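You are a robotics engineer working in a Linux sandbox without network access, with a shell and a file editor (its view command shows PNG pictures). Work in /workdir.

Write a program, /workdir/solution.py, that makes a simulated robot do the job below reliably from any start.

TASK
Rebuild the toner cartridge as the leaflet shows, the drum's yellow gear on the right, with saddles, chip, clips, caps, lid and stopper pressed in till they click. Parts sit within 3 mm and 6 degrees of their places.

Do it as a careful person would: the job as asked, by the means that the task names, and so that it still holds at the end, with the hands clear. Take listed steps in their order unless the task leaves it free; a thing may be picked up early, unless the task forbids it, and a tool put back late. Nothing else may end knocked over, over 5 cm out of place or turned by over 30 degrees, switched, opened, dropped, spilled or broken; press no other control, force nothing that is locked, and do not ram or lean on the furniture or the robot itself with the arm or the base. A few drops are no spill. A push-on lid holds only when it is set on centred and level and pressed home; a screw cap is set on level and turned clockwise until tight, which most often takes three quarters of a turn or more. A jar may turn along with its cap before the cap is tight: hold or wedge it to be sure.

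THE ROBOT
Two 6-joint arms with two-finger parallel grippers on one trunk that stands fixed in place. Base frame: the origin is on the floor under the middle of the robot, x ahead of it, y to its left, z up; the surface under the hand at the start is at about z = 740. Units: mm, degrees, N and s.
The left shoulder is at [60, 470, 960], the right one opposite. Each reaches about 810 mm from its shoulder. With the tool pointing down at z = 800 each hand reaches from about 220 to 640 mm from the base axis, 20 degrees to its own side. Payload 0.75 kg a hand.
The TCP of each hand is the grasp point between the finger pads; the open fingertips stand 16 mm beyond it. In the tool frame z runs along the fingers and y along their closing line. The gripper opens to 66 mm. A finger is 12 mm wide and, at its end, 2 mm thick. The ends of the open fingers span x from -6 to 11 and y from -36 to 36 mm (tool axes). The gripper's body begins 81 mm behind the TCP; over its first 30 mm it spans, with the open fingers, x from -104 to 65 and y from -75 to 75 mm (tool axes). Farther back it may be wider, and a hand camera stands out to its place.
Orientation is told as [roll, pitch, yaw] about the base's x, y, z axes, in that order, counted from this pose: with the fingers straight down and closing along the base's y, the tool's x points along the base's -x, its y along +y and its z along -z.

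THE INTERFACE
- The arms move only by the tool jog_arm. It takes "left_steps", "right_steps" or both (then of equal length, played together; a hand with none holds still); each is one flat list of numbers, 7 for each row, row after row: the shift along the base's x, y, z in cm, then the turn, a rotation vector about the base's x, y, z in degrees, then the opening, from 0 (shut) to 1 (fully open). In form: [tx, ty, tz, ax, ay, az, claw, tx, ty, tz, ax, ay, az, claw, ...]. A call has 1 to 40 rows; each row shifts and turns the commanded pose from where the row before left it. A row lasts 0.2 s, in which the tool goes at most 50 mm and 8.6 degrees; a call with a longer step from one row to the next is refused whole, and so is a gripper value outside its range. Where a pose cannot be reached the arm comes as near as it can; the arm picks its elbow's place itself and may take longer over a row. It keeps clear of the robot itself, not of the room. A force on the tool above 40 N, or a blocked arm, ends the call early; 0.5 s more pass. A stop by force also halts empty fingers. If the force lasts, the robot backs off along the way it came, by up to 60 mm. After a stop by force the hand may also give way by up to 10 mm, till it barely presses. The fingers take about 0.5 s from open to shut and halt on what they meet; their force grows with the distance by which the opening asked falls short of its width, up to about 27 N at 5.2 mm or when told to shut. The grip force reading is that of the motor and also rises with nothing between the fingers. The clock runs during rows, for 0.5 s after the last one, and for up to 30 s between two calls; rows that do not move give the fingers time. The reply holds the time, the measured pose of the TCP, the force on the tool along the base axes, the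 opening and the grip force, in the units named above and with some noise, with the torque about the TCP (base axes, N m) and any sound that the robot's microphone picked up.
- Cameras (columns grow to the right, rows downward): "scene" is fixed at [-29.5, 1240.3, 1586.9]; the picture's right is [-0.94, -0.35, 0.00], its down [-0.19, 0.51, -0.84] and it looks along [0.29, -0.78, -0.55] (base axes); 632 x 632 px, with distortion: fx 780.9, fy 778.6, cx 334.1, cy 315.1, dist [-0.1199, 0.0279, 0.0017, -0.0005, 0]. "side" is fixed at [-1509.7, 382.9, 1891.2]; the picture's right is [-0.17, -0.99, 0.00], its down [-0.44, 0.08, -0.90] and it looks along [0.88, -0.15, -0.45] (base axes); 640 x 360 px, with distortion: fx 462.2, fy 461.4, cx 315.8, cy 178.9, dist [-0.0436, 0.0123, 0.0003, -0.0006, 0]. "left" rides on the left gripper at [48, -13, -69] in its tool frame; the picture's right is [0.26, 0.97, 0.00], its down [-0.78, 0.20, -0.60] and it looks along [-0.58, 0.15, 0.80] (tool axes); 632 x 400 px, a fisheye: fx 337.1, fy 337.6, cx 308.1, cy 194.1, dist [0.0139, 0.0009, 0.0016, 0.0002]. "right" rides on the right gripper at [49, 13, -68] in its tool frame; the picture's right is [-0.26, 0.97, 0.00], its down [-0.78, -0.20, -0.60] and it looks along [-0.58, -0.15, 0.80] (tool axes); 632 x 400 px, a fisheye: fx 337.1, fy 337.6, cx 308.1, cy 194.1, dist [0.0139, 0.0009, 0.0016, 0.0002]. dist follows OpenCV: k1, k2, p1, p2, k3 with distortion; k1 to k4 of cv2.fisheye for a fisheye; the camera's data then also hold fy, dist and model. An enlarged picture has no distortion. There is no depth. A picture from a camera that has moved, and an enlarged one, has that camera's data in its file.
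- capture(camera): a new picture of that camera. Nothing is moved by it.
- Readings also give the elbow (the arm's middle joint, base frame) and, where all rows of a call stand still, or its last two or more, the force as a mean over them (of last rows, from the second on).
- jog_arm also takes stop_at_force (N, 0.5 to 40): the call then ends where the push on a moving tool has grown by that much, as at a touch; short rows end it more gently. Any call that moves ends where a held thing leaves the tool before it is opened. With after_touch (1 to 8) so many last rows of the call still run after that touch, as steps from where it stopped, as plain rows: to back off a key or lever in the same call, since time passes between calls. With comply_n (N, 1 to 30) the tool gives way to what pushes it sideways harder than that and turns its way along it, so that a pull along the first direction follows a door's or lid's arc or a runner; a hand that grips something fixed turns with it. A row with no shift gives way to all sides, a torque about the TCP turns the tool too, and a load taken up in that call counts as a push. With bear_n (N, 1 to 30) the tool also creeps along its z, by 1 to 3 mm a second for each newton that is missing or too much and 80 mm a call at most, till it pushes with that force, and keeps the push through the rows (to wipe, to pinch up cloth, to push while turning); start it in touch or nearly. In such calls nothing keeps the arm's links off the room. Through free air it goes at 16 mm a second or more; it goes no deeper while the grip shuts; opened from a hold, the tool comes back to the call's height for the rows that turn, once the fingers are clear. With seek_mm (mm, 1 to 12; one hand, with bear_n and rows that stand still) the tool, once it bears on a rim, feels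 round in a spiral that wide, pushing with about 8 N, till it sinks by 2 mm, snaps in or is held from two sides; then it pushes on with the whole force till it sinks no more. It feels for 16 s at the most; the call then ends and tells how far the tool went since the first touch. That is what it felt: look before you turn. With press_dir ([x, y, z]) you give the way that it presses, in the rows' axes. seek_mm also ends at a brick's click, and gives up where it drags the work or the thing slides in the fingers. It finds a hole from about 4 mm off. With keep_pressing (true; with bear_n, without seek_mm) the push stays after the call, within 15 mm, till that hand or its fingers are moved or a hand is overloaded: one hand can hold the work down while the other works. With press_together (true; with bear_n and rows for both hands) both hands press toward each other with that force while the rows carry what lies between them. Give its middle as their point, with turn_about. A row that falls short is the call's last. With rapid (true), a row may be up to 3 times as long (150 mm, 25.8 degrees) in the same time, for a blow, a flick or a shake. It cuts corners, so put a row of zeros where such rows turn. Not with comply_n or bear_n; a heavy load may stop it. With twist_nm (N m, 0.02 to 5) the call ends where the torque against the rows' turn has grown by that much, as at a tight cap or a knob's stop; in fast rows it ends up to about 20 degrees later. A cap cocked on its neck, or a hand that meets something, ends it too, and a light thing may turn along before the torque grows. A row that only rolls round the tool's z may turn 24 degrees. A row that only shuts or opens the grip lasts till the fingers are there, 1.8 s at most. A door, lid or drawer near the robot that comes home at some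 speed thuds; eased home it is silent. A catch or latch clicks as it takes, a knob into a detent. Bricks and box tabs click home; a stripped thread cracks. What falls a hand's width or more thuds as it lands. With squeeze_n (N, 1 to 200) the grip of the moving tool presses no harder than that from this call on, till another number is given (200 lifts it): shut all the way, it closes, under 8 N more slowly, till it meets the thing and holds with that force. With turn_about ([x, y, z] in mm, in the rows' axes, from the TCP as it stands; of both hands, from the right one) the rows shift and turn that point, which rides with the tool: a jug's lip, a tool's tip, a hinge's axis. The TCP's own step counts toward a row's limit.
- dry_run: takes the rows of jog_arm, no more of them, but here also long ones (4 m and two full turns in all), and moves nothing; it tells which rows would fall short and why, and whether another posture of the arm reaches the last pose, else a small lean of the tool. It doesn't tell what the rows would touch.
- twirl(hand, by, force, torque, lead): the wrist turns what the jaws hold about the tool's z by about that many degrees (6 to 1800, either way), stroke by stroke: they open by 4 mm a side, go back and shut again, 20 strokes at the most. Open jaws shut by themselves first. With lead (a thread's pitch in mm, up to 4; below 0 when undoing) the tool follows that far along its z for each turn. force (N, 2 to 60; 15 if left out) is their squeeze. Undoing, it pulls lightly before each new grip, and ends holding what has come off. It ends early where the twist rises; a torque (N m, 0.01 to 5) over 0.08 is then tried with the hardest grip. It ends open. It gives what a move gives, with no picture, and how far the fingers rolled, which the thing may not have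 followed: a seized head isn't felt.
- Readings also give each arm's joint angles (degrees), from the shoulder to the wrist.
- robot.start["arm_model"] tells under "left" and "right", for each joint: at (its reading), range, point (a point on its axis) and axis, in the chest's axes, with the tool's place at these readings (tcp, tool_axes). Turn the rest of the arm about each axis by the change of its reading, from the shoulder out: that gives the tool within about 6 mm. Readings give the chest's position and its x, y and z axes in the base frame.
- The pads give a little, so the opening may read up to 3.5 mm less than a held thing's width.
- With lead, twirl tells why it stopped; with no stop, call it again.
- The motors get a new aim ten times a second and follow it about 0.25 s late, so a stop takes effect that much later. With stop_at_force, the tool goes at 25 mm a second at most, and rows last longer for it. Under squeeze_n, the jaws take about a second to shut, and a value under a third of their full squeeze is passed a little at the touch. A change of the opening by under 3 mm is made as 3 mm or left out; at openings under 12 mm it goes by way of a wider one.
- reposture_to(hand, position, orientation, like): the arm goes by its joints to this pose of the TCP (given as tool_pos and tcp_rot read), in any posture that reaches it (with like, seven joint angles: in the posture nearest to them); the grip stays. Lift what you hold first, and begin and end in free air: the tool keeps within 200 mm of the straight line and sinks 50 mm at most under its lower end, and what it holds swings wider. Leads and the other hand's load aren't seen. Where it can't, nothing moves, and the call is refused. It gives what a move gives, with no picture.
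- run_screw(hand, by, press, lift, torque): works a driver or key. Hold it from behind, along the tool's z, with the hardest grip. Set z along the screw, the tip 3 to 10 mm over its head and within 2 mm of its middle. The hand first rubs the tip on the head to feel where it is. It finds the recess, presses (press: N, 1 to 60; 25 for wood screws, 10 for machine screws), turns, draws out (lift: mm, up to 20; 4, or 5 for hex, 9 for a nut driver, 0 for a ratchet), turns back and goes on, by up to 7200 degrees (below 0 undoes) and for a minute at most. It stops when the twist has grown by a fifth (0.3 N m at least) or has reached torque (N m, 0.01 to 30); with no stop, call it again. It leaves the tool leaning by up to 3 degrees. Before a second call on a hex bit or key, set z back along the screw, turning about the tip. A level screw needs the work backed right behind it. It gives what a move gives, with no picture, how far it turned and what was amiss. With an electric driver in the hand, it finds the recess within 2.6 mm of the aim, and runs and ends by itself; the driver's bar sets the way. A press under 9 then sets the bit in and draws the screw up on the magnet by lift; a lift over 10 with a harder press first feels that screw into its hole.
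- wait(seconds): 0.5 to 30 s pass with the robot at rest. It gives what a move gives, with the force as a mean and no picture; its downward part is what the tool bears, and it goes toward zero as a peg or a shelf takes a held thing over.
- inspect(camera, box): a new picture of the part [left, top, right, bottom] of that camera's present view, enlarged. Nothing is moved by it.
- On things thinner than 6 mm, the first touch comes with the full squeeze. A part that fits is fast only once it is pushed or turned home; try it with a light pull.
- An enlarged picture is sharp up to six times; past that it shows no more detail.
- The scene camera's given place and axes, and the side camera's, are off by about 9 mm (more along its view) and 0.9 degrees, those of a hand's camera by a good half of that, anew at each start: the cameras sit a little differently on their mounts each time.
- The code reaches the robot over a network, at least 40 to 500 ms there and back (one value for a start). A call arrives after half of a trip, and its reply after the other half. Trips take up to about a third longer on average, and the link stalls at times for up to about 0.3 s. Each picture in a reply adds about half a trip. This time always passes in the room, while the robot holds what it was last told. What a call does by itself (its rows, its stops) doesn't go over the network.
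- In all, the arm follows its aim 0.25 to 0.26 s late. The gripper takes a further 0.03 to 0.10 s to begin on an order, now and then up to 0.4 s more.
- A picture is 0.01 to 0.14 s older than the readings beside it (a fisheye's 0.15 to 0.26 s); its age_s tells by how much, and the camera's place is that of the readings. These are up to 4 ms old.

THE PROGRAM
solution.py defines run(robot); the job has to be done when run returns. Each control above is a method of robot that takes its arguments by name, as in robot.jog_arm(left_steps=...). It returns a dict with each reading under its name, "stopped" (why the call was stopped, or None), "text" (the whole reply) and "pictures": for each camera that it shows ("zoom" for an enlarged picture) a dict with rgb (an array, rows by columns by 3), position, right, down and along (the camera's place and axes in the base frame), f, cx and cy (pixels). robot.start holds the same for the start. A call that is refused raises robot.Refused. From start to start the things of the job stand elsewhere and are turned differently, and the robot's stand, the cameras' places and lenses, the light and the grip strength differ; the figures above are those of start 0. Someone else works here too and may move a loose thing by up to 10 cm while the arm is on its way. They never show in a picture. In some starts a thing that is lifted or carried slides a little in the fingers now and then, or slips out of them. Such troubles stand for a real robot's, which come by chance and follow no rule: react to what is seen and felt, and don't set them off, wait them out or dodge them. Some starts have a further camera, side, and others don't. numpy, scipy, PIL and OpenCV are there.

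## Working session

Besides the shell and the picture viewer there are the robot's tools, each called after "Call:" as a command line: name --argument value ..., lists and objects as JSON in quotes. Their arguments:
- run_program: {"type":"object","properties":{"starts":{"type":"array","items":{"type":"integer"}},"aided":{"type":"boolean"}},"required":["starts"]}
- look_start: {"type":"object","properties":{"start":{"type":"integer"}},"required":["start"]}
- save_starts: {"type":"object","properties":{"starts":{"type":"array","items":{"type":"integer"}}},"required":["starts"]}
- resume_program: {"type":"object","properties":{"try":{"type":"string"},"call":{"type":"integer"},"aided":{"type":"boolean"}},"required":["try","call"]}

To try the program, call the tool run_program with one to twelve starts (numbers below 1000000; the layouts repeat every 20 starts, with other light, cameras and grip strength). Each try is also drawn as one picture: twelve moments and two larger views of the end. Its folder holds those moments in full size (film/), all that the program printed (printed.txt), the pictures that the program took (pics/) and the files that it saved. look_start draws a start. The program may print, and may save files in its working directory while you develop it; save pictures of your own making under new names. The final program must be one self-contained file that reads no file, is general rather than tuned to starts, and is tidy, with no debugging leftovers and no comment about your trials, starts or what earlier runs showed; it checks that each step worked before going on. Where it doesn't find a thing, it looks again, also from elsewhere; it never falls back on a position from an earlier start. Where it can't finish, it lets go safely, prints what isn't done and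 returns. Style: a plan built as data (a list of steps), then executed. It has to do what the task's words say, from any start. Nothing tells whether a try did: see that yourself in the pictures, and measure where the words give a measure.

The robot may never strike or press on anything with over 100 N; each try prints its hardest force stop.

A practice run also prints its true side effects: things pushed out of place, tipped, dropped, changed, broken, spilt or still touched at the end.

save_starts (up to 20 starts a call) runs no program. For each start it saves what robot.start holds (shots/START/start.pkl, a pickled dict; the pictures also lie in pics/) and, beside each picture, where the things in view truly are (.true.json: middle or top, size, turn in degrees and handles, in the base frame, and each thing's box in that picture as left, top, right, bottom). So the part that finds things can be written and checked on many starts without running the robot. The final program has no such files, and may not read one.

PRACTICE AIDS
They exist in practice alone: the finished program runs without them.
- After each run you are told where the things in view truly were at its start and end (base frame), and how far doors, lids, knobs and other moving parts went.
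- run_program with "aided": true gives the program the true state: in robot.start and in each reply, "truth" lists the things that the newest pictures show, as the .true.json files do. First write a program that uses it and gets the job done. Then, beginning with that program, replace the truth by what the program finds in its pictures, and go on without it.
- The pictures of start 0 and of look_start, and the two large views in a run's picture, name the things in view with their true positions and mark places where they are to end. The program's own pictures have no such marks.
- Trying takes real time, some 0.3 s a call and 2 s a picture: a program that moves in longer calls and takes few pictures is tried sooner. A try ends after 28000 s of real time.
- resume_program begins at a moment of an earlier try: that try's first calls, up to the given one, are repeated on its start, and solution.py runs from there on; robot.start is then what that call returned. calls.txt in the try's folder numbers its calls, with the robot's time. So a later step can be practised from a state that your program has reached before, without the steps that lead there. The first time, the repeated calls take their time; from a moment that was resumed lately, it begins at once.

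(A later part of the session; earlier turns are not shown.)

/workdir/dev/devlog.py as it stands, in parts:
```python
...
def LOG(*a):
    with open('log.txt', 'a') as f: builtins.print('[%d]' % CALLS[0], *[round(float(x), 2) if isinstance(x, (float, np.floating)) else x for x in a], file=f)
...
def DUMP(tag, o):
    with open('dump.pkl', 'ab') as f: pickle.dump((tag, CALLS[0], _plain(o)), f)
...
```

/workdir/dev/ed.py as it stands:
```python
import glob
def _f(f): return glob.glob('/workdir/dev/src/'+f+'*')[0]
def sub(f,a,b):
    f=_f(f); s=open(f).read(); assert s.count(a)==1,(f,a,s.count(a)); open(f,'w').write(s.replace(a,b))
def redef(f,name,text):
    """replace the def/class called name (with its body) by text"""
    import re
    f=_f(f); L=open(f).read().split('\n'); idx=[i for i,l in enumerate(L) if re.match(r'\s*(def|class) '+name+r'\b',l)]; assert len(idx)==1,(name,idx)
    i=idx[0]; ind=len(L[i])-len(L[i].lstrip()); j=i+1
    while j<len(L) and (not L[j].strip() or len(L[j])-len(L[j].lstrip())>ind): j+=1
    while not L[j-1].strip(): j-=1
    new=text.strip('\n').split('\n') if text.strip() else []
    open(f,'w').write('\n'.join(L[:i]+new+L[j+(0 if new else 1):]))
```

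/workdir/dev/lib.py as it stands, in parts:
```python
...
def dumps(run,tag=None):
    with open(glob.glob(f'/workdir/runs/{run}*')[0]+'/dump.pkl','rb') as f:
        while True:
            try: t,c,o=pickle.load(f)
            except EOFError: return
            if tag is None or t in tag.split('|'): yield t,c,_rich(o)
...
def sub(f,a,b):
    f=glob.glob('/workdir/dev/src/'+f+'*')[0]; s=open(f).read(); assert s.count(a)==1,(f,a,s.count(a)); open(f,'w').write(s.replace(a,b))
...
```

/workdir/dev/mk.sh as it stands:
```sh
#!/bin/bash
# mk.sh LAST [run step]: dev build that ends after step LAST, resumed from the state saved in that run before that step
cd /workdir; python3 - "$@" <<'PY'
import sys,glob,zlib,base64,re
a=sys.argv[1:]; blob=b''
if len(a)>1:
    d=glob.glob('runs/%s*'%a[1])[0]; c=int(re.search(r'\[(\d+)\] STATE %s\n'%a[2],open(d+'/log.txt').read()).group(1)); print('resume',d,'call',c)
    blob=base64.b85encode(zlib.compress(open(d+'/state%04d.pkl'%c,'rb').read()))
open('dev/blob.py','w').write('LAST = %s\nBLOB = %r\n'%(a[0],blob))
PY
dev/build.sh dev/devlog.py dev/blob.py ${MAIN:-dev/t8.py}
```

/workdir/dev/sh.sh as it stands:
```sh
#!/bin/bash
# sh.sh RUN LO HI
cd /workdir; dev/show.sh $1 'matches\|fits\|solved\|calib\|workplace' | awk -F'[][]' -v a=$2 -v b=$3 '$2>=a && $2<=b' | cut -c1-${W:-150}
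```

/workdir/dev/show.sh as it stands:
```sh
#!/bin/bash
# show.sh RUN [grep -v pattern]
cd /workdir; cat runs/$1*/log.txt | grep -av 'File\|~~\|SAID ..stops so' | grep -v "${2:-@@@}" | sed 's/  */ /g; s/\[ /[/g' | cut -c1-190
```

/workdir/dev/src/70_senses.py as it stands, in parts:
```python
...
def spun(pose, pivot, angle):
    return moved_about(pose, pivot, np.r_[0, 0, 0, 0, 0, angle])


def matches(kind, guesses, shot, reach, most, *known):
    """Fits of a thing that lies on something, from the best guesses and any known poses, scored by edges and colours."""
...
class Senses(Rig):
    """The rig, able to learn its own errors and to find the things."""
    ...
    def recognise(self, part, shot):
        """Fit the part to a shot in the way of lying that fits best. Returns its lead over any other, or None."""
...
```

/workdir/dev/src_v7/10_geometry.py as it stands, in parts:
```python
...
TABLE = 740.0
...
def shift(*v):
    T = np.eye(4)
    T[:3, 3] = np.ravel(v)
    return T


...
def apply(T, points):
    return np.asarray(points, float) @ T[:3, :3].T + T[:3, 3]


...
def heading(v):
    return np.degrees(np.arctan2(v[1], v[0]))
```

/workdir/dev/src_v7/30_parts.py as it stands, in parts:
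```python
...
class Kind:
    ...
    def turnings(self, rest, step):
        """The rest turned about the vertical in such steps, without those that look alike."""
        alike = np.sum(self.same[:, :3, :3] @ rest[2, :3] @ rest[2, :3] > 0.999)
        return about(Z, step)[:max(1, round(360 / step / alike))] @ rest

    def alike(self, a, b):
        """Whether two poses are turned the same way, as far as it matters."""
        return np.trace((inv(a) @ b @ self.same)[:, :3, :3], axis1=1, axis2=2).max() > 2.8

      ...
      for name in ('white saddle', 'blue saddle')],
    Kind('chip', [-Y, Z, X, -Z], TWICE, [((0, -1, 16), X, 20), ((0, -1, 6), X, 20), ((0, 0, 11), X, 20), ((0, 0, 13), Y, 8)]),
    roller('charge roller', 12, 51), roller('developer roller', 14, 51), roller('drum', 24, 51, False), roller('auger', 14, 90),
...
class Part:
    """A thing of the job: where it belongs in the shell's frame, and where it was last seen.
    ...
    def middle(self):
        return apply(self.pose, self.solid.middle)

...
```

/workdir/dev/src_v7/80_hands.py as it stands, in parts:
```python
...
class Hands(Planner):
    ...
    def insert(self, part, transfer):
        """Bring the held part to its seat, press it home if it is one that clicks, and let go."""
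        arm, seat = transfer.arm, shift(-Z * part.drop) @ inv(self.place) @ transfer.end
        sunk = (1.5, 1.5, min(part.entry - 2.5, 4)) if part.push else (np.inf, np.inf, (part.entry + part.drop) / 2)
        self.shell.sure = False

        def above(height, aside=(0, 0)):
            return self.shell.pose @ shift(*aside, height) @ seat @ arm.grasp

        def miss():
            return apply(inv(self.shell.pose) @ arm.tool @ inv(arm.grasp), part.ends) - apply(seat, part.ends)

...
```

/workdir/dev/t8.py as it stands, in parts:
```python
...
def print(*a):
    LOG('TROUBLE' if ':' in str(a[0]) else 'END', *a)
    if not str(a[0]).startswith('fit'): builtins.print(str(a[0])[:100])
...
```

```bash
cd /workdir; cat dev/src/75_planner*; cat dev/src/60_rig*
```

```text
# ---------------------------------------------------------------- choosing how to take a thing and where to leave it

PLAY, BACK, LIFT = 7.0, 45.0, 50.0
TRANSFER_COST = 1.5

Grasps = namedtuple('Grasps', 'poses tips widths costs')
# An arm takes a thing at one pose and leaves it at another; grasp is the tool's pose in the thing's frame.
Transfer = namedtuple('Transfer', 'arm grasp width start end final')


@cache
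def grasps_of(kind):
    """All the ways to hold a kind of thing: poses and fingertip corners by symmetry and grasp."""
    poses, widths, costs = [], [], []
    angles = 7.5 * (np.arange(-6, 7) if kind.long else np.arange(48))
    for (middle, closing, width), angle, (depth, shallow) in product(kind.grips, angles, ((0, 0.5), (2, 0.25), (4.5, 0.05), (8, 0))):
        tip = shift(middle) @ turn(Z * 90 * closing[0]) @ turn(Y * (180 + angle)) @ shift(Z * depth)
        for pose in tip @ TWICE @ shift(-3, 0, -16):
            if (depth > 2 or not kind.long) and not touches(fingers(pose @ shift(Z * 1.2), width + 1), [Body(kind.solid, np.eye(4))]):
                poses.append(pose)
                widths.append(width)
                costs.append(shallow + (middle[0] / 70) ** 2 + 0.2 * (width != kind.grips[0][2]))
    corners = np.array([[(x, k * (width + PLAY) / 2, 16, 1) for x in (-1.8, 7.8) for k in (-1, 1)] for width in widths])
    poses = kind.same[:, None] @ np.array(poses)
    return Grasps(poses, poses[..., :3, :] @ corners.transpose(0, 2, 1), widths, np.array(costs))


def cramped(arm, tool, gap):
    """Whether the robot would hold the hand back from that pose, to keep it off its own platform."""
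    return touches(arm.bodies(arm.solve(tool), gap), [PLATFORM], 20)


class Stand:
    """A pose at which a thing may be taken or left, and what each hold (an arm and a grasp) costs there."""

    def __init__(self, arms, kind, pose, around, tight=False, detour=0.0):
        self.arms, self.pose, self.around, self.tight = arms, pose, around, tight
        self.grasps, self.checked = grasps_of(kind), set()
        up = pose[2, :3]
        lean = np.degrees(np.arccos(np.clip(-self.grasps.poses[..., :3, 2] @ up, -1, 1)))
        usable = (lean < 56) & ((up @ self.grasps.tips).min(-1) + pose[2, 3] > TABLE + 1.2)
        tools = pose @ self.grasps.poses[usable]
        glance = np.degrees(np.arccos(np.clip(tools[:, 2, :3] @ (0.47, 0, -0.88), -1, 1)))
        awkward = (1.0 if tight else 0.6) * ((lean[usable] / 45) ** 2 + np.maximum(glance / 35 - 1.2, 0) ** 2)
        self.costs = np.full((len(arms), *usable.shape), np.inf, 'f4')
        for arm, costs in zip(arms, self.costs):
            strains = arm.strain(np.array([tools, shift(Z * LIFT) @ tools, tools @ shift(-Z * BACK)]))
            costs[usable] = awkward + (1, 0.2, 0.2) @ strains
        self.costs += self.grasps.costs + detour / 2000
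        self.best = self.costs.min(1).ravel()

    def shun(self, transfers):
        """Make holds dear that are like those of these transfers."""
        for transfer in transfers:
            apart = np.linalg.norm((self.grasps.poses - transfer.grasp) / (1, 1, 1, 30), axis=(-2, -1)).min(0)
            self.costs[self.arms.index(transfer.arm)] += np.exp(-(apart / 0.6) ** 2)
        self.best = self.costs.min(1).ravel()

    def choice(self, hold):
        """The indices of the arm, the best symmetry and the grasp."""
        k, g = divmod(hold, len(self.grasps.widths))
        return k, self.costs[k, :, g].argmin(), g

    def confirm(self, hold):
        """Whether the hand has room for that hold. If it has none, or little to spare, the choice is struck out or made dear."""
        choice = k, s, g = self.choice(hold)
        if choice in self.checked:
            return True
        self.checked.add(choice)
        arm, tool, width = self.arms[k], self.pose @ self.grasps.poses[s, g], self.grasps.widths[g]
        play, near = (2, 0.3) if self.tight else (PLAY, 1)
        close = shift(-Z * 1.5 * self.tight) @ tool, tool @ shift(-Z * 12), shift(Z * 12) @ tool
        far = tool @ shift(-Z * BACK), shift(Z * LIFT) @ tool

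        def crowded(poses, margin):
            return any(touches(arm.bodies(arm.solve(pose), width + play), self.around, margin) for pose in poses)

        extra = np.inf if crowded(close + far, near) else 3 * crowded(far, 8)
        if extra < np.inf and self.tight:
            extra += 4 * cramped(arm, shift(-Z * 25) @ tool, width) + 0.8 * touches(fingers(tool @ shift(Z * 3), width + 4), self.around)
            extra += 0.3 * sum(touches(fingers(shift(Z * margin) @ tool, width + 6), self.around, margin) for margin in (2, 4))
        elif extra < np.inf:
            extra += 1.2 * cramped(arm, tool, width + 12)
        self.costs[choice] += extra
        self.best[hold] = self.costs[k, :, g].min()
        return not extra

    def easiest(self):
        """The cost of the best hold."""
        while self.best.min() < np.inf:
            if self.confirm(self.best.argmin()):
                break
        return self.best.min()


def cheapest_chain(start, spots, end, direct):
    """The cost and the (stand, hold) pairs of the best way from start to end, over two spots at most."""
    table = np.array([spot.best for spot in spots])
    while True:
        onward, links = [end.best], []
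        for _ in range(2 if spots else 0):
            take = table + onward[-1]
            leave = table + (take.min(1) + TRANSFER_COST)[:, None]
            onward.append(leave.min(0))
            links.append((leave, take))
        totals = start.best + np.array(onward)
        totals[0] += 0 if direct else np.inf
        stops, hold = np.unravel_index(totals.argmin(), totals.shape)
        if totals.min() == np.inf:
            return np.inf, []
        chain, visited = [(start, hold)], []
        for leave, take in links[:stops][::-1]:
            k = leave[:, hold].argmin()
            chain += [(spots[k], hold), (spots[k], take[k].argmin())]
            hold = take[k].argmin()
            visited.append(k)
        chain.append((end, hold))
        if all(stand.confirm(hold) for stand, hold in chain[::-1]):
            return totals.min(), chain
        for k in visited:
            table[k] = spots[k].best


class Planner(Senses):
    """The rig, able to work out how a thing gets to its place."""

    def workplace(self):
        """Where the shell should stand for both arms to reach all of it, facing the robot as in the leaflet;
        as it is, if that is nearly as good. One that has to be turned round goes a little toward the arm that will do so."""
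        def cost(place):
            track = self.track(place)
            ends = [self.rack, *(part for part in self.parts if part.kind.long and not part.fitted)]
            return (((place[0, 3] - depth) / 16) ** 2 + ((abs(place[1, 3]) - aside) / 50) ** 2 + ((heading(place[:, 0]) + 90) / 10) ** 2
                    + sum(20 if part is self.rack else 4 for part in ends if touches([part.body], track, 8)))

        pose = self.shell.pose
        depth, aside = max(405, self.edge + 125), 30 * (heading(pose[:, 0]) > 0)
        best = min((shift(depth + x, y, TABLE) @ turn(Z * -90) for x in (-10, 0, 10, 20) for y in range(-110, 111, 10)), key=cost)
        return pose if cost(pose) < cost(best) + 2 else best

    def stopover(self, place):
        """Where the shell slides on its way to a place: right there, or to where it is lifted and turned round."""
        return place if place[:, 0] @ self.shell.pose[:, 0] > 0 else spun(place, apply(place, self.shell.solid.middle), 180)

    def track(self, place):
        """The room that the shell takes on its way to a place."""
        step = step_between(self.shell.pose, self.stopover(place))
        return [Body(FOOTPRINT, pose) for pose in (*(nudge(self.shell.pose, step * share) for share in np.linspace(0, 1, 4)), place)]

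    def spots(self, part):
        """Poses on the free table at which a part may be put down."""
        kind, around = part.kind, self.things([part]) + self.background + self.track(self.place)
        cells = np.array([(x, y, TABLE + 3) for x in np.arange(self.edge + 28, 600, 15) for y in range(-480, 481, 15)
                          if np.hypot(x - 60, abs(y) - 470) < 680])
        room = np.min([solid.depth(apply(inv(pose), cells)) for solid, pose, _ in around], 0)
        chosen = []
        for k in np.argsort(-np.minimum(room, 40) + np.abs(cells[:, 1]) / 20):
            if room[k] > 28 and len(chosen) < 30 and all(np.linalg.norm(cells[k] - other) > 50 for other in chosen):
                chosen.append(cells[k])
        rests = kind.rests[:1 if kind.long else 2]
        poses = [shift(*cell[:2], 0) @ pose for cell in chosen for rest in rests for pose in kind.turnings(rest, 22.5)]
        return [pose for pose in poses if bounds(part.solid, pose)[:, 0].min() > self.edge + 10
                and not touches([Body(part.solid, pose)], around, 15)]

    def next_transfer(self, part, direct=True):
        """The first transfer on the best way from where a part lies to its seat."""
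        kind, shell = part.kind, self.place
        around = self.obstacles([part])
        start = Stand(self.arms, kind, part.pose, around, tight=touches([part.body], [Body(FOOTPRINT, self.shell.pose)]))
        end = Stand(self.arms, kind, shift(Z * part.drop) @ shell @ part.seat, around if direct else FURNITURE + [Body(self.shell.solid, shell)], tight=True)
        for stand in (start, end):
            stand.shun(part.failed)
        cost, chain = cheapest_chain(start, [], end, direct)
        if cost > TRANSFER_COST + 1:
            spots = [Stand(self.arms, kind, pose, around, detour=sum(np.linalg.norm((pose - s.pose)[:2, 3]) for s in (start, end)))
                     for pose in self.spots(part)]
            cost, chain = cheapest_chain(start, spots, end, direct)
        if not chain:
            part.pose, part.sure = None, False
            raise Trouble('no grasp takes the %s from where it lies to its place' % kind.name)
        LOG('plan', kind.name, cost, ' '.join('%s(%d,%d,up%d)%d°w%d=%.1f' % ('LR'[s.choice(h)[0]], *s.pose[:2, 3], np.abs(s.pose[2, :3]).argmax(), round(np.degrees(np.arccos(min(1, -(s.pose @ s.grasps.poses[s.choice(h)[1:]])[2, 2])))), s.grasps.widths[s.choice(h)[2]], s.best[h]) for s, h in chain))
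        return self.transfer_of(kind, chain)

    def transfer_of(self, kind, chain):
        (start, hold), (end, _) = chain[:2]
        (k, s, g), (_, t, _) = start.choice(hold), end.choice(hold)
        grasp = start.grasps.poses[s, g]
        pose = end.pose @ kind.same[t] @ inv(kind.same[s])
        return Transfer(self.arms[k], grasp, start.grasps.widths[g], start.pose, pose, len(chain) == 2)
# ---------------------------------------------------------------- moving about and looking

FURNITURE = _, PLATFORM, _ = [Body(Solid([piece], 200), np.eye(4)) for piece in (
    box(150, 1000, -1000, 1000, 600, TABLE), box(-400, 168, -700, 700, 600, 840), box(765, 1000, -1000, 1000, 600, 1000))]
UNKNOWN = Body(Solid([prism(1, -400, 400, [(560, TABLE), (800, TABLE), (800, 990), (620, 990)]),
                      box(100, 800, -700, 700, TABLE, TABLE + 42)], 200), np.eye(4))
FOOTPRINT = Solid([box(-132, 132, -61, 58.5, 0, 47), box(-86, -54, -77, -61, 0, 47)], 20)
DOWN = turn(Y * 180)
SHOULDER = np.eye(6)[1]


def grid_over(middle, half_x, half_y):
    return middle + np.array([(x * half_x, y * half_y, 0) for x in (-1, 0, 1) for y in (-1, 0, 1)])


def bounds(solid, pose, margin=0.0):
    return apply(pose, list(product(*zip(solid.low - margin, solid.high + margin))))


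class Rig:
    """Both arms among the things on the table."""

    def __init__(self, robot, parts):
        self.robot, self.sounds = robot, []
        self.arms = [Arm(robot, hand, self.sounds) for hand in ('left', 'right')]
        self.arms[0].twin, self.arms[1].twin = self.arms[::-1]
        self.shell, self.parts = Part('shell'), parts
        self.rack, self.background = Part('rack'), [UNKNOWN]
        self.edge = self.covered = self.place = None
        self.random = np.random.default_rng(0)

    def latched(self, part=None):
        """Whether the fitted parts that click, and this one, have all been heard to, and none to come out since."""
        due = sum(other.push > 0 and (other.fitted or other is part) for other in self.parts)
        return self.sounds.count('snap') - self.sounds.count('pop') >= due

    def things(self, but=()):
        """The bodies of all that has been found, held things too. What is fitted counts as part of the shell."""
        for arm in self.arms:
            if arm.held:
                arm.held.pose = arm.tool @ inv(arm.grasp)
        return [p.body for p in [self.shell, self.rack, *self.parts] if p.pose is not None and not p.fitted and p not in but]

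    def obstacles(self, but=()):
        return FURNITURE + self.background + self.things(but)

    def clear(self, arm, path, margin, obstacles, gap):
        """Whether the arm, with what it holds, keeps that far from the obstacles and its twin along a path of joint angles."""
        other = arm.twin
        around = obstacles + [b._replace(margin=b.margin + 25) for b in other.bodies(other.angles, other.gap)]
        for q in path[::4] + path:
            links, load = arm.bodies(q, gap), arm.load(q)
            if touches(load, links[3:]) or touches(links + load, around, margin):
                return False
        return True

    def route(self, arm, goal):
        """A path of joint angles through free air to a tool pose, or None. It may rise from the shoulder at first and fall at
        last, past what is already close at that end. If it can, it stays high above the table."""
        start, end, around, gap = arm.angles, arm.solve(goal), self.obstacles([arm.held]), max(arm.gap, arm.opening)
        first, last = ([body for body in around if not touches(arm.bodies(q, arm.gap) + arm.load(q), [body], 7)] for q in (start, end))
        floors = min(arm.lowest(start) - 5, arm.lowest(end) - 5, TABLE + 80), TABLE
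        for floor, (rise, fall) in product(floors, ((0, 0), (6, 6), (0, 12), (12, 0), (12, 12), (22, 22), (35, 0), (35, 35))):
            up, over = start - SHOULDER * rise, end - SHOULDER * fall
            legs = [(a, b, near) for a, b, near in ((start, up, first), (up, over, around), (over, end, last)) if (a != b).any()]
            if min(up[1], over[1]) > LOWEST[1] - 5 and all(
                    min(map(arm.lowest, path)) > floor and self.clear(arm, [q for q in path if np.abs(q - start).max() > 2.5], 7, near, gap)
                    for a, b, near in legs for path in [arm.sweep(a, b, 18)]):
                LOG('      fits route', floor, rise, fall)
                return [q for a, b, _ in legs for q in arm.sweep(a, b, 20 if arm.held else 32)] or [end]

    def travel(self, arm, goal):
        path = self.route(arm, goal)
        if path is None and not self.parked(arm.twin):
            self.park(arm.twin)
            path = self.route(arm, goal)
        if path is None:
            raise Trouble('there is no free way for the %s arm' % arm.hand)
        arm.follow(path)

    def look_from(self, arm, goal):
        """Take an empty hand to a viewpoint, and its fingers out of the view."""
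        self.travel(arm, goal)
        if arm.opening < FULL_GAP:
            arm.grip(FULL_GAP)

    def parking(self, arm):
        return shift(300, -450 * arm.side, 960) @ DOWN

    def parked(self, arm):
        return np.linalg.norm(step_between(arm.tool, self.parking(arm))) < 40

    def park(self, arm):
        if not self.parked(arm):
            up = arm.angles - SHOULDER * 15
            arm.follow(self.route(arm, self.parking(arm)) or arm.sweep(arm.angles, up) + arm.sweep(up, arm.solve(self.parking(arm))))

    def screens(self, arm, tool, gap, but):
        """What may stand in the view of an arm's camera."""
        other = arm.twin
        others = [b._replace(margin=b.margin * 1.5 + 1) for b in other.bodies(other.angles, other.gap)]
        return fingers(tool, gap, 0.25 if arm.held else 1.5) + others + [b._replace(margin=0.7) for b in self.things(but)]

    def shoot(self, arm, points=None, but=()):
        """A picture from an arm's camera, enlarged to take in the points if there are any; but: what is looked at."""
        camera = arm.tool @ arm.mount
        if points is None:
            reply = self.robot.capture(camera=arm.hand)
        else:
            size = np.array(arm.lens['rgb'].shape[1::-1])
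            uv = np.clip(pixels(arm.lens, apply(inv(camera), points)), 0, size)
            least = max(105, 60 * arm.lens['f'] / np.linalg.norm(np.mean(points, 0) - camera[:3, 3]))
            half = np.minimum(max(np.ptp(uv, axis=0).max(), least), size) / 2
            middle = np.clip((uv.min(0) + uv.max(0)) / 2, half, size - half)
            frame = [int(v) for v in (*(middle - half), *(middle + half))]
            reply = self.robot.inspect(camera=arm.hand, box=frame)
        self.sounds += clicks_in(reply)
        return Shot(reply['pictures'][arm.hand if points is None else 'zoom'], camera, self.screens(arm, arm.tool, arm.gap, but))

    def close_ups(self, arm, part):
        """Shots that show a part large: each end in view of a long one, all of a small one in that hand."""
        if not part.kind.long:
            return [self.shoot(arm, bounds(part.solid, part.pose, 8))] if arm.held else []
        ends = apply(part.pose, part.ends)
        return [self.shoot(arm, grid_over(end, 25, 25)) for end in ends if self.share_seen(arm, arm.tool, arm.gap, end[None], [part, self.shell])]

    def viewpoints(self, arm, target, distances, leans):
        """Tool poses within reach whose camera has the target in front of it, with their strain."""
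        ray = apply(arm.mount @ turn(X * 11), Z) - arm.mount[:3, 3]
        spins = about(Z, 20) @ turn(X * 180) @ upright(ray) @ shift(-arm.mount[:3, 3])
        poses = np.concatenate([shift(target) @ turn(Z * side) @ turn(Y * lean) @ shift(Z * distance) @ spins
                                for distance in distances for lean in leans for side in range(0, 360, 30 if lean else 360)])
        strain = arm.strain(poses)
        return poses[strain < np.inf], strain[strain < np.inf]

    def share_seen(self, arm, tool, gap, points, but):
        return View(arm.lens, tool @ arm.mount, self.screens(arm, tool, gap, but)).sees(points).mean()

    def face(self, arms, points, distances, leans, but=(), dislike=None, enough=0.95):
        """Bring one of the arms to where its camera sees the points; returns that arm, or None."""
        target, options = points.mean(0), []
        for arm in arms:
            poses, cost = self.viewpoints(arm, target, distances, leans)
            cost += np.abs(arm.solve(poses) - arm.angles) @ [1, 1, 1, 1, 1, 0.5] / 400
            cost += dislike(arm, poses) if dislike else 0
            options += [(c, arm, pose) for c, pose in zip(cost, poses)]
        options.sort(key=lambda option: option[0])
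        for need in (enough, 0.75 * enough, 0.4 * enough):
            for _, arm, pose in options[:1000]:
                if self.share_seen(arm, pose, FULL_GAP, points, but) >= need and self.clear(arm, [arm.solve(pose)], 25, self.obstacles(), FULL_GAP):
                    self.look_from(arm, pose)
                    return arm
```

```bash
cd /workdir; export OMP_NUM_THREADS=1 OPENBLAS_NUM_THREADS=1; cp -r dev/src dev/src_v8; python3 - <<'E'
exec(open('/workdir/dev/ed.py').read())
sub('30',"[((0, -1, 16), X, 20),","[((0, -2, 16), X, 20),")
sub('80',"min(part.entry - 2.5, 4)","min(part.entry - 2.5, 0.6 * part.entry)")
E
cat > dev/t_r.py <<'E'
exec(open('/workdir/dev/lib.py').read())
class P: pass
for t,c,(name,shot,before,after) in dumps('049_start91','recognise'):
    if name=='clip' and 135<c<150:
        print('call',c)
        p=Part(name); p.pose=before
        print(Senses.recognise(None,p,shot))
        print('run result',after[:3,3],after[2,:3])
E
python3 dev/t_r.py; W=150 dev/sh.sh 049_start91 138 146
```

```text
call 140
      matches [0.89 0.94]
      matches [0.46 0.91 0.44 0.9  0.47 0.91 0.37 0.88]
      matches [0.72 0.95]
  recognise clip 1.27 0.27 [386.03 -19.8  747.35] [0. 0. 1.] 1
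0.2663284895292739
run result [386.03 -19.79 740.9 ] [0. 0. 1.]
call 142
      matches [0.53 0.91]
      matches [0.45 0.92 0.44 0.92 0.41 0.92 0.37 0.87]
      matches [0.73 0.94]
  recognise clip 1.11 0.11 [439.44 -29.8  747.  ] [-0. -0. -1.] 0
0.11445521194656827
run result [439.45 -29.8  753.45] [-0. -0. -1.]
[138] recognise cap 1.05 0.43 [318.95 -50.86 746.4 ] [1. 0. 0.] -12
[138] candidate clip 0.88 [387.5 -20. 746.95]
[140] recognise clip 1.23 0.28 [386.03 -19.8 747.35] [0. 0. 1.] 1
[140] candidate clip 0.85 [440. -30. 747.]
[142] recognise clip 1.06 0.09 [439.44 -29.8 747. ] [-0. -0. -1.] 0
[142] STATE 2
[142] STEP 2 fit the chip
[144] find shell 0.64 [-0.01 -0.35 -0.11 0.17 -0.09 0.03]
[144] plan chip 7.33 L(423,35,up1)8°w20=0.3 L(263,90,up1)8°w20=0.4 L(263,90,up1)45°w20=1.3 L(274,90,up2)45°w20=1.8 L(274,90,up2)0°w20=0.2 L(335,79,up2
```

```bash
cd /workdir; export OMP_NUM_THREADS=1 OPENBLAS_NUM_THREADS=1; python3 - <<'E'
exec(open('/workdir/dev/ed.py').read())
redef('70','recognise','''
    def recognise(self, part, shot):
        """Fit the part to a shot in the way of lying that fits best. Returns its lead over any other, or None."""
        def fitted(likely, guesses, *known):
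            return [(score + likely, score, shift(Z * apply(guesses[0] - pose, solid.middle)[2]) @ pose)
                    for score, pose in matches(kind, guesses, shot, 14, 1 if kind.long or known else 4, *known)]

        def best():
            return max(results, key=lambda result: result[0], default=(0, 0, part.pose))

        kind, solid = part.kind, part.solid
        if kind.long:
            ways = [(0, [spun(part.pose, part.middle, half + angle) for angle in (0, -3, 3)]) for half in (0, 180)]
        else:
            spot = shift(*part.middle[:2], apply(part.pose, solid.corners)[:, 2].min() - TABLE)
            ways = [(0.1 * (k < 2), spot @ kind.turnings(rest, 140 / solid.radius)) for k, rest in enumerate(kind.rests)]
        results = [result for way in ways for result in fitted(*way)]
        for likely, guesses in ways:
            if len(guesses) == 1:
                results += fitted(likely, guesses, shift(*apply(best()[2] - guesses[0], solid.middle)[:2], 0) @ guesses[0])
        rank, score, pose = best()
        lead = rank - max((other for other, _, rival in results if not kind.alike(pose, rival)), default=0)
        LOG('  recognise', kind.name, score, lead, apply(pose, solid.middle), pose[2, :3], round(heading(pose[:, 0])))
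        DUMP('recognise', (kind.name, shot, part.pose, pose))
        if score > (0.62 if kind.long else 0.72):
            part.pose = pose
            return lead
''')
E
python3 dev/t_r.py
```

```text
call 140
      matches [0.89 0.94]
      matches [0.46 0.91 0.44 0.9  0.47 0.91 0.37 0.88]
      matches [0.72 0.95]
      matches [0.89 0.94 0.89 0.94]
      matches [0.73 0.95 0.72 0.95]
  recognise clip 1.27 0.26 [386.03 -19.8  747.35] [0. 0. 1.] 1
0.2606701450857427
run result [386.03 -19.79 740.9 ] [0. 0. 1.]
call 142
      matches [0.53 0.91]
      matches [0.45 0.92 0.44 0.92 0.41 0.92 0.37 0.87]
      matches [0.73 0.94]
      matches [0.91 0.94 0.53 0.91]
      matches [0.74 0.94 0.73 0.94]
  recognise clip 1.29 0.27 [439.18 -29.98 747.4 ] [0. 0. 1.] 1
0.2726236231737358
run result [439.45 -29.8  753.45] [-0. -0. -1.]
```

```bash
cd /workdir; export OMP_NUM_THREADS=1 OPENBLAS_NUM_THREADS=1; python3 - <<'E'
exec(open('/workdir/dev/ed.py').read())
sub('70',"def fitted(likely, guesses, *known):","def fitted(likely, guesses, most, *known):")
sub('70',"matches(kind, guesses, shot, 14, 1 if kind.long or known else 4, *known)","matches(kind, guesses, shot, 14, most, *known)")
sub('70',"for result in fitted(*way)]","for result in fitted(*way, 1 if kind.long else 4)]")
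sub('70',"results += fitted(likely, guesses, shift(","results += fitted(likely, guesses, 0, shift(")
sub('70','''        """Fit the part to a shot in the way of lying that fits best. Returns its lead over any other, or None."""''','''        """Fit the part to a shot in the way of lying that fits best. Returns its lead over any other, or None.
        A way that looks the same all round has but one guess, so it is tried again where the best fit has the part."""''')
E
python3 dev/t_r.py | tail -4; dev/mk.sh 17; python3 dev/smoke.py x; cat dev/t8.py
```

```text
      matches [0.74 0.94]
  recognise clip 1.29 0.27 [439.18 -29.98 747.4 ] [0. 0. 1.] 1
0.2726236231737358
run result [439.45 -29.8  753.45] [-0. -0. -1.]
2105 solution.py
import builtins
def print(*a):
    LOG('TROUBLE' if ':' in str(a[0]) else 'END', *a)
    if not str(a[0]).startswith('fit'): builtins.print(str(a[0])[:100])
def run(robot):
    t = time.process_time(); robot = Counted(robot)
    r, first = RESTORE(Hands, robot, zlib.decompress(base64.b85decode(BLOB))) if BLOB else (Hands(robot, leaflet()), 0)
    def wrap(k, step):
        def action():
            LOG('STEP', k, step.name); step.action(); SAVE(r, k + 1)
        return step._replace(action=action)
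    plan = [wrap(k, s) for k, s in enumerate(plan_for(r))]
    try: execute(plan[first:LAST + 1] + plan[max(LAST + 1, len(plan) - 1):], r)
    except Exception: LOG('CRASH', traceback.format_exc()[-900:]); builtins.print(traceback.format_exc()[-300:])
    LOG('cpu', time.process_time() - t)
```

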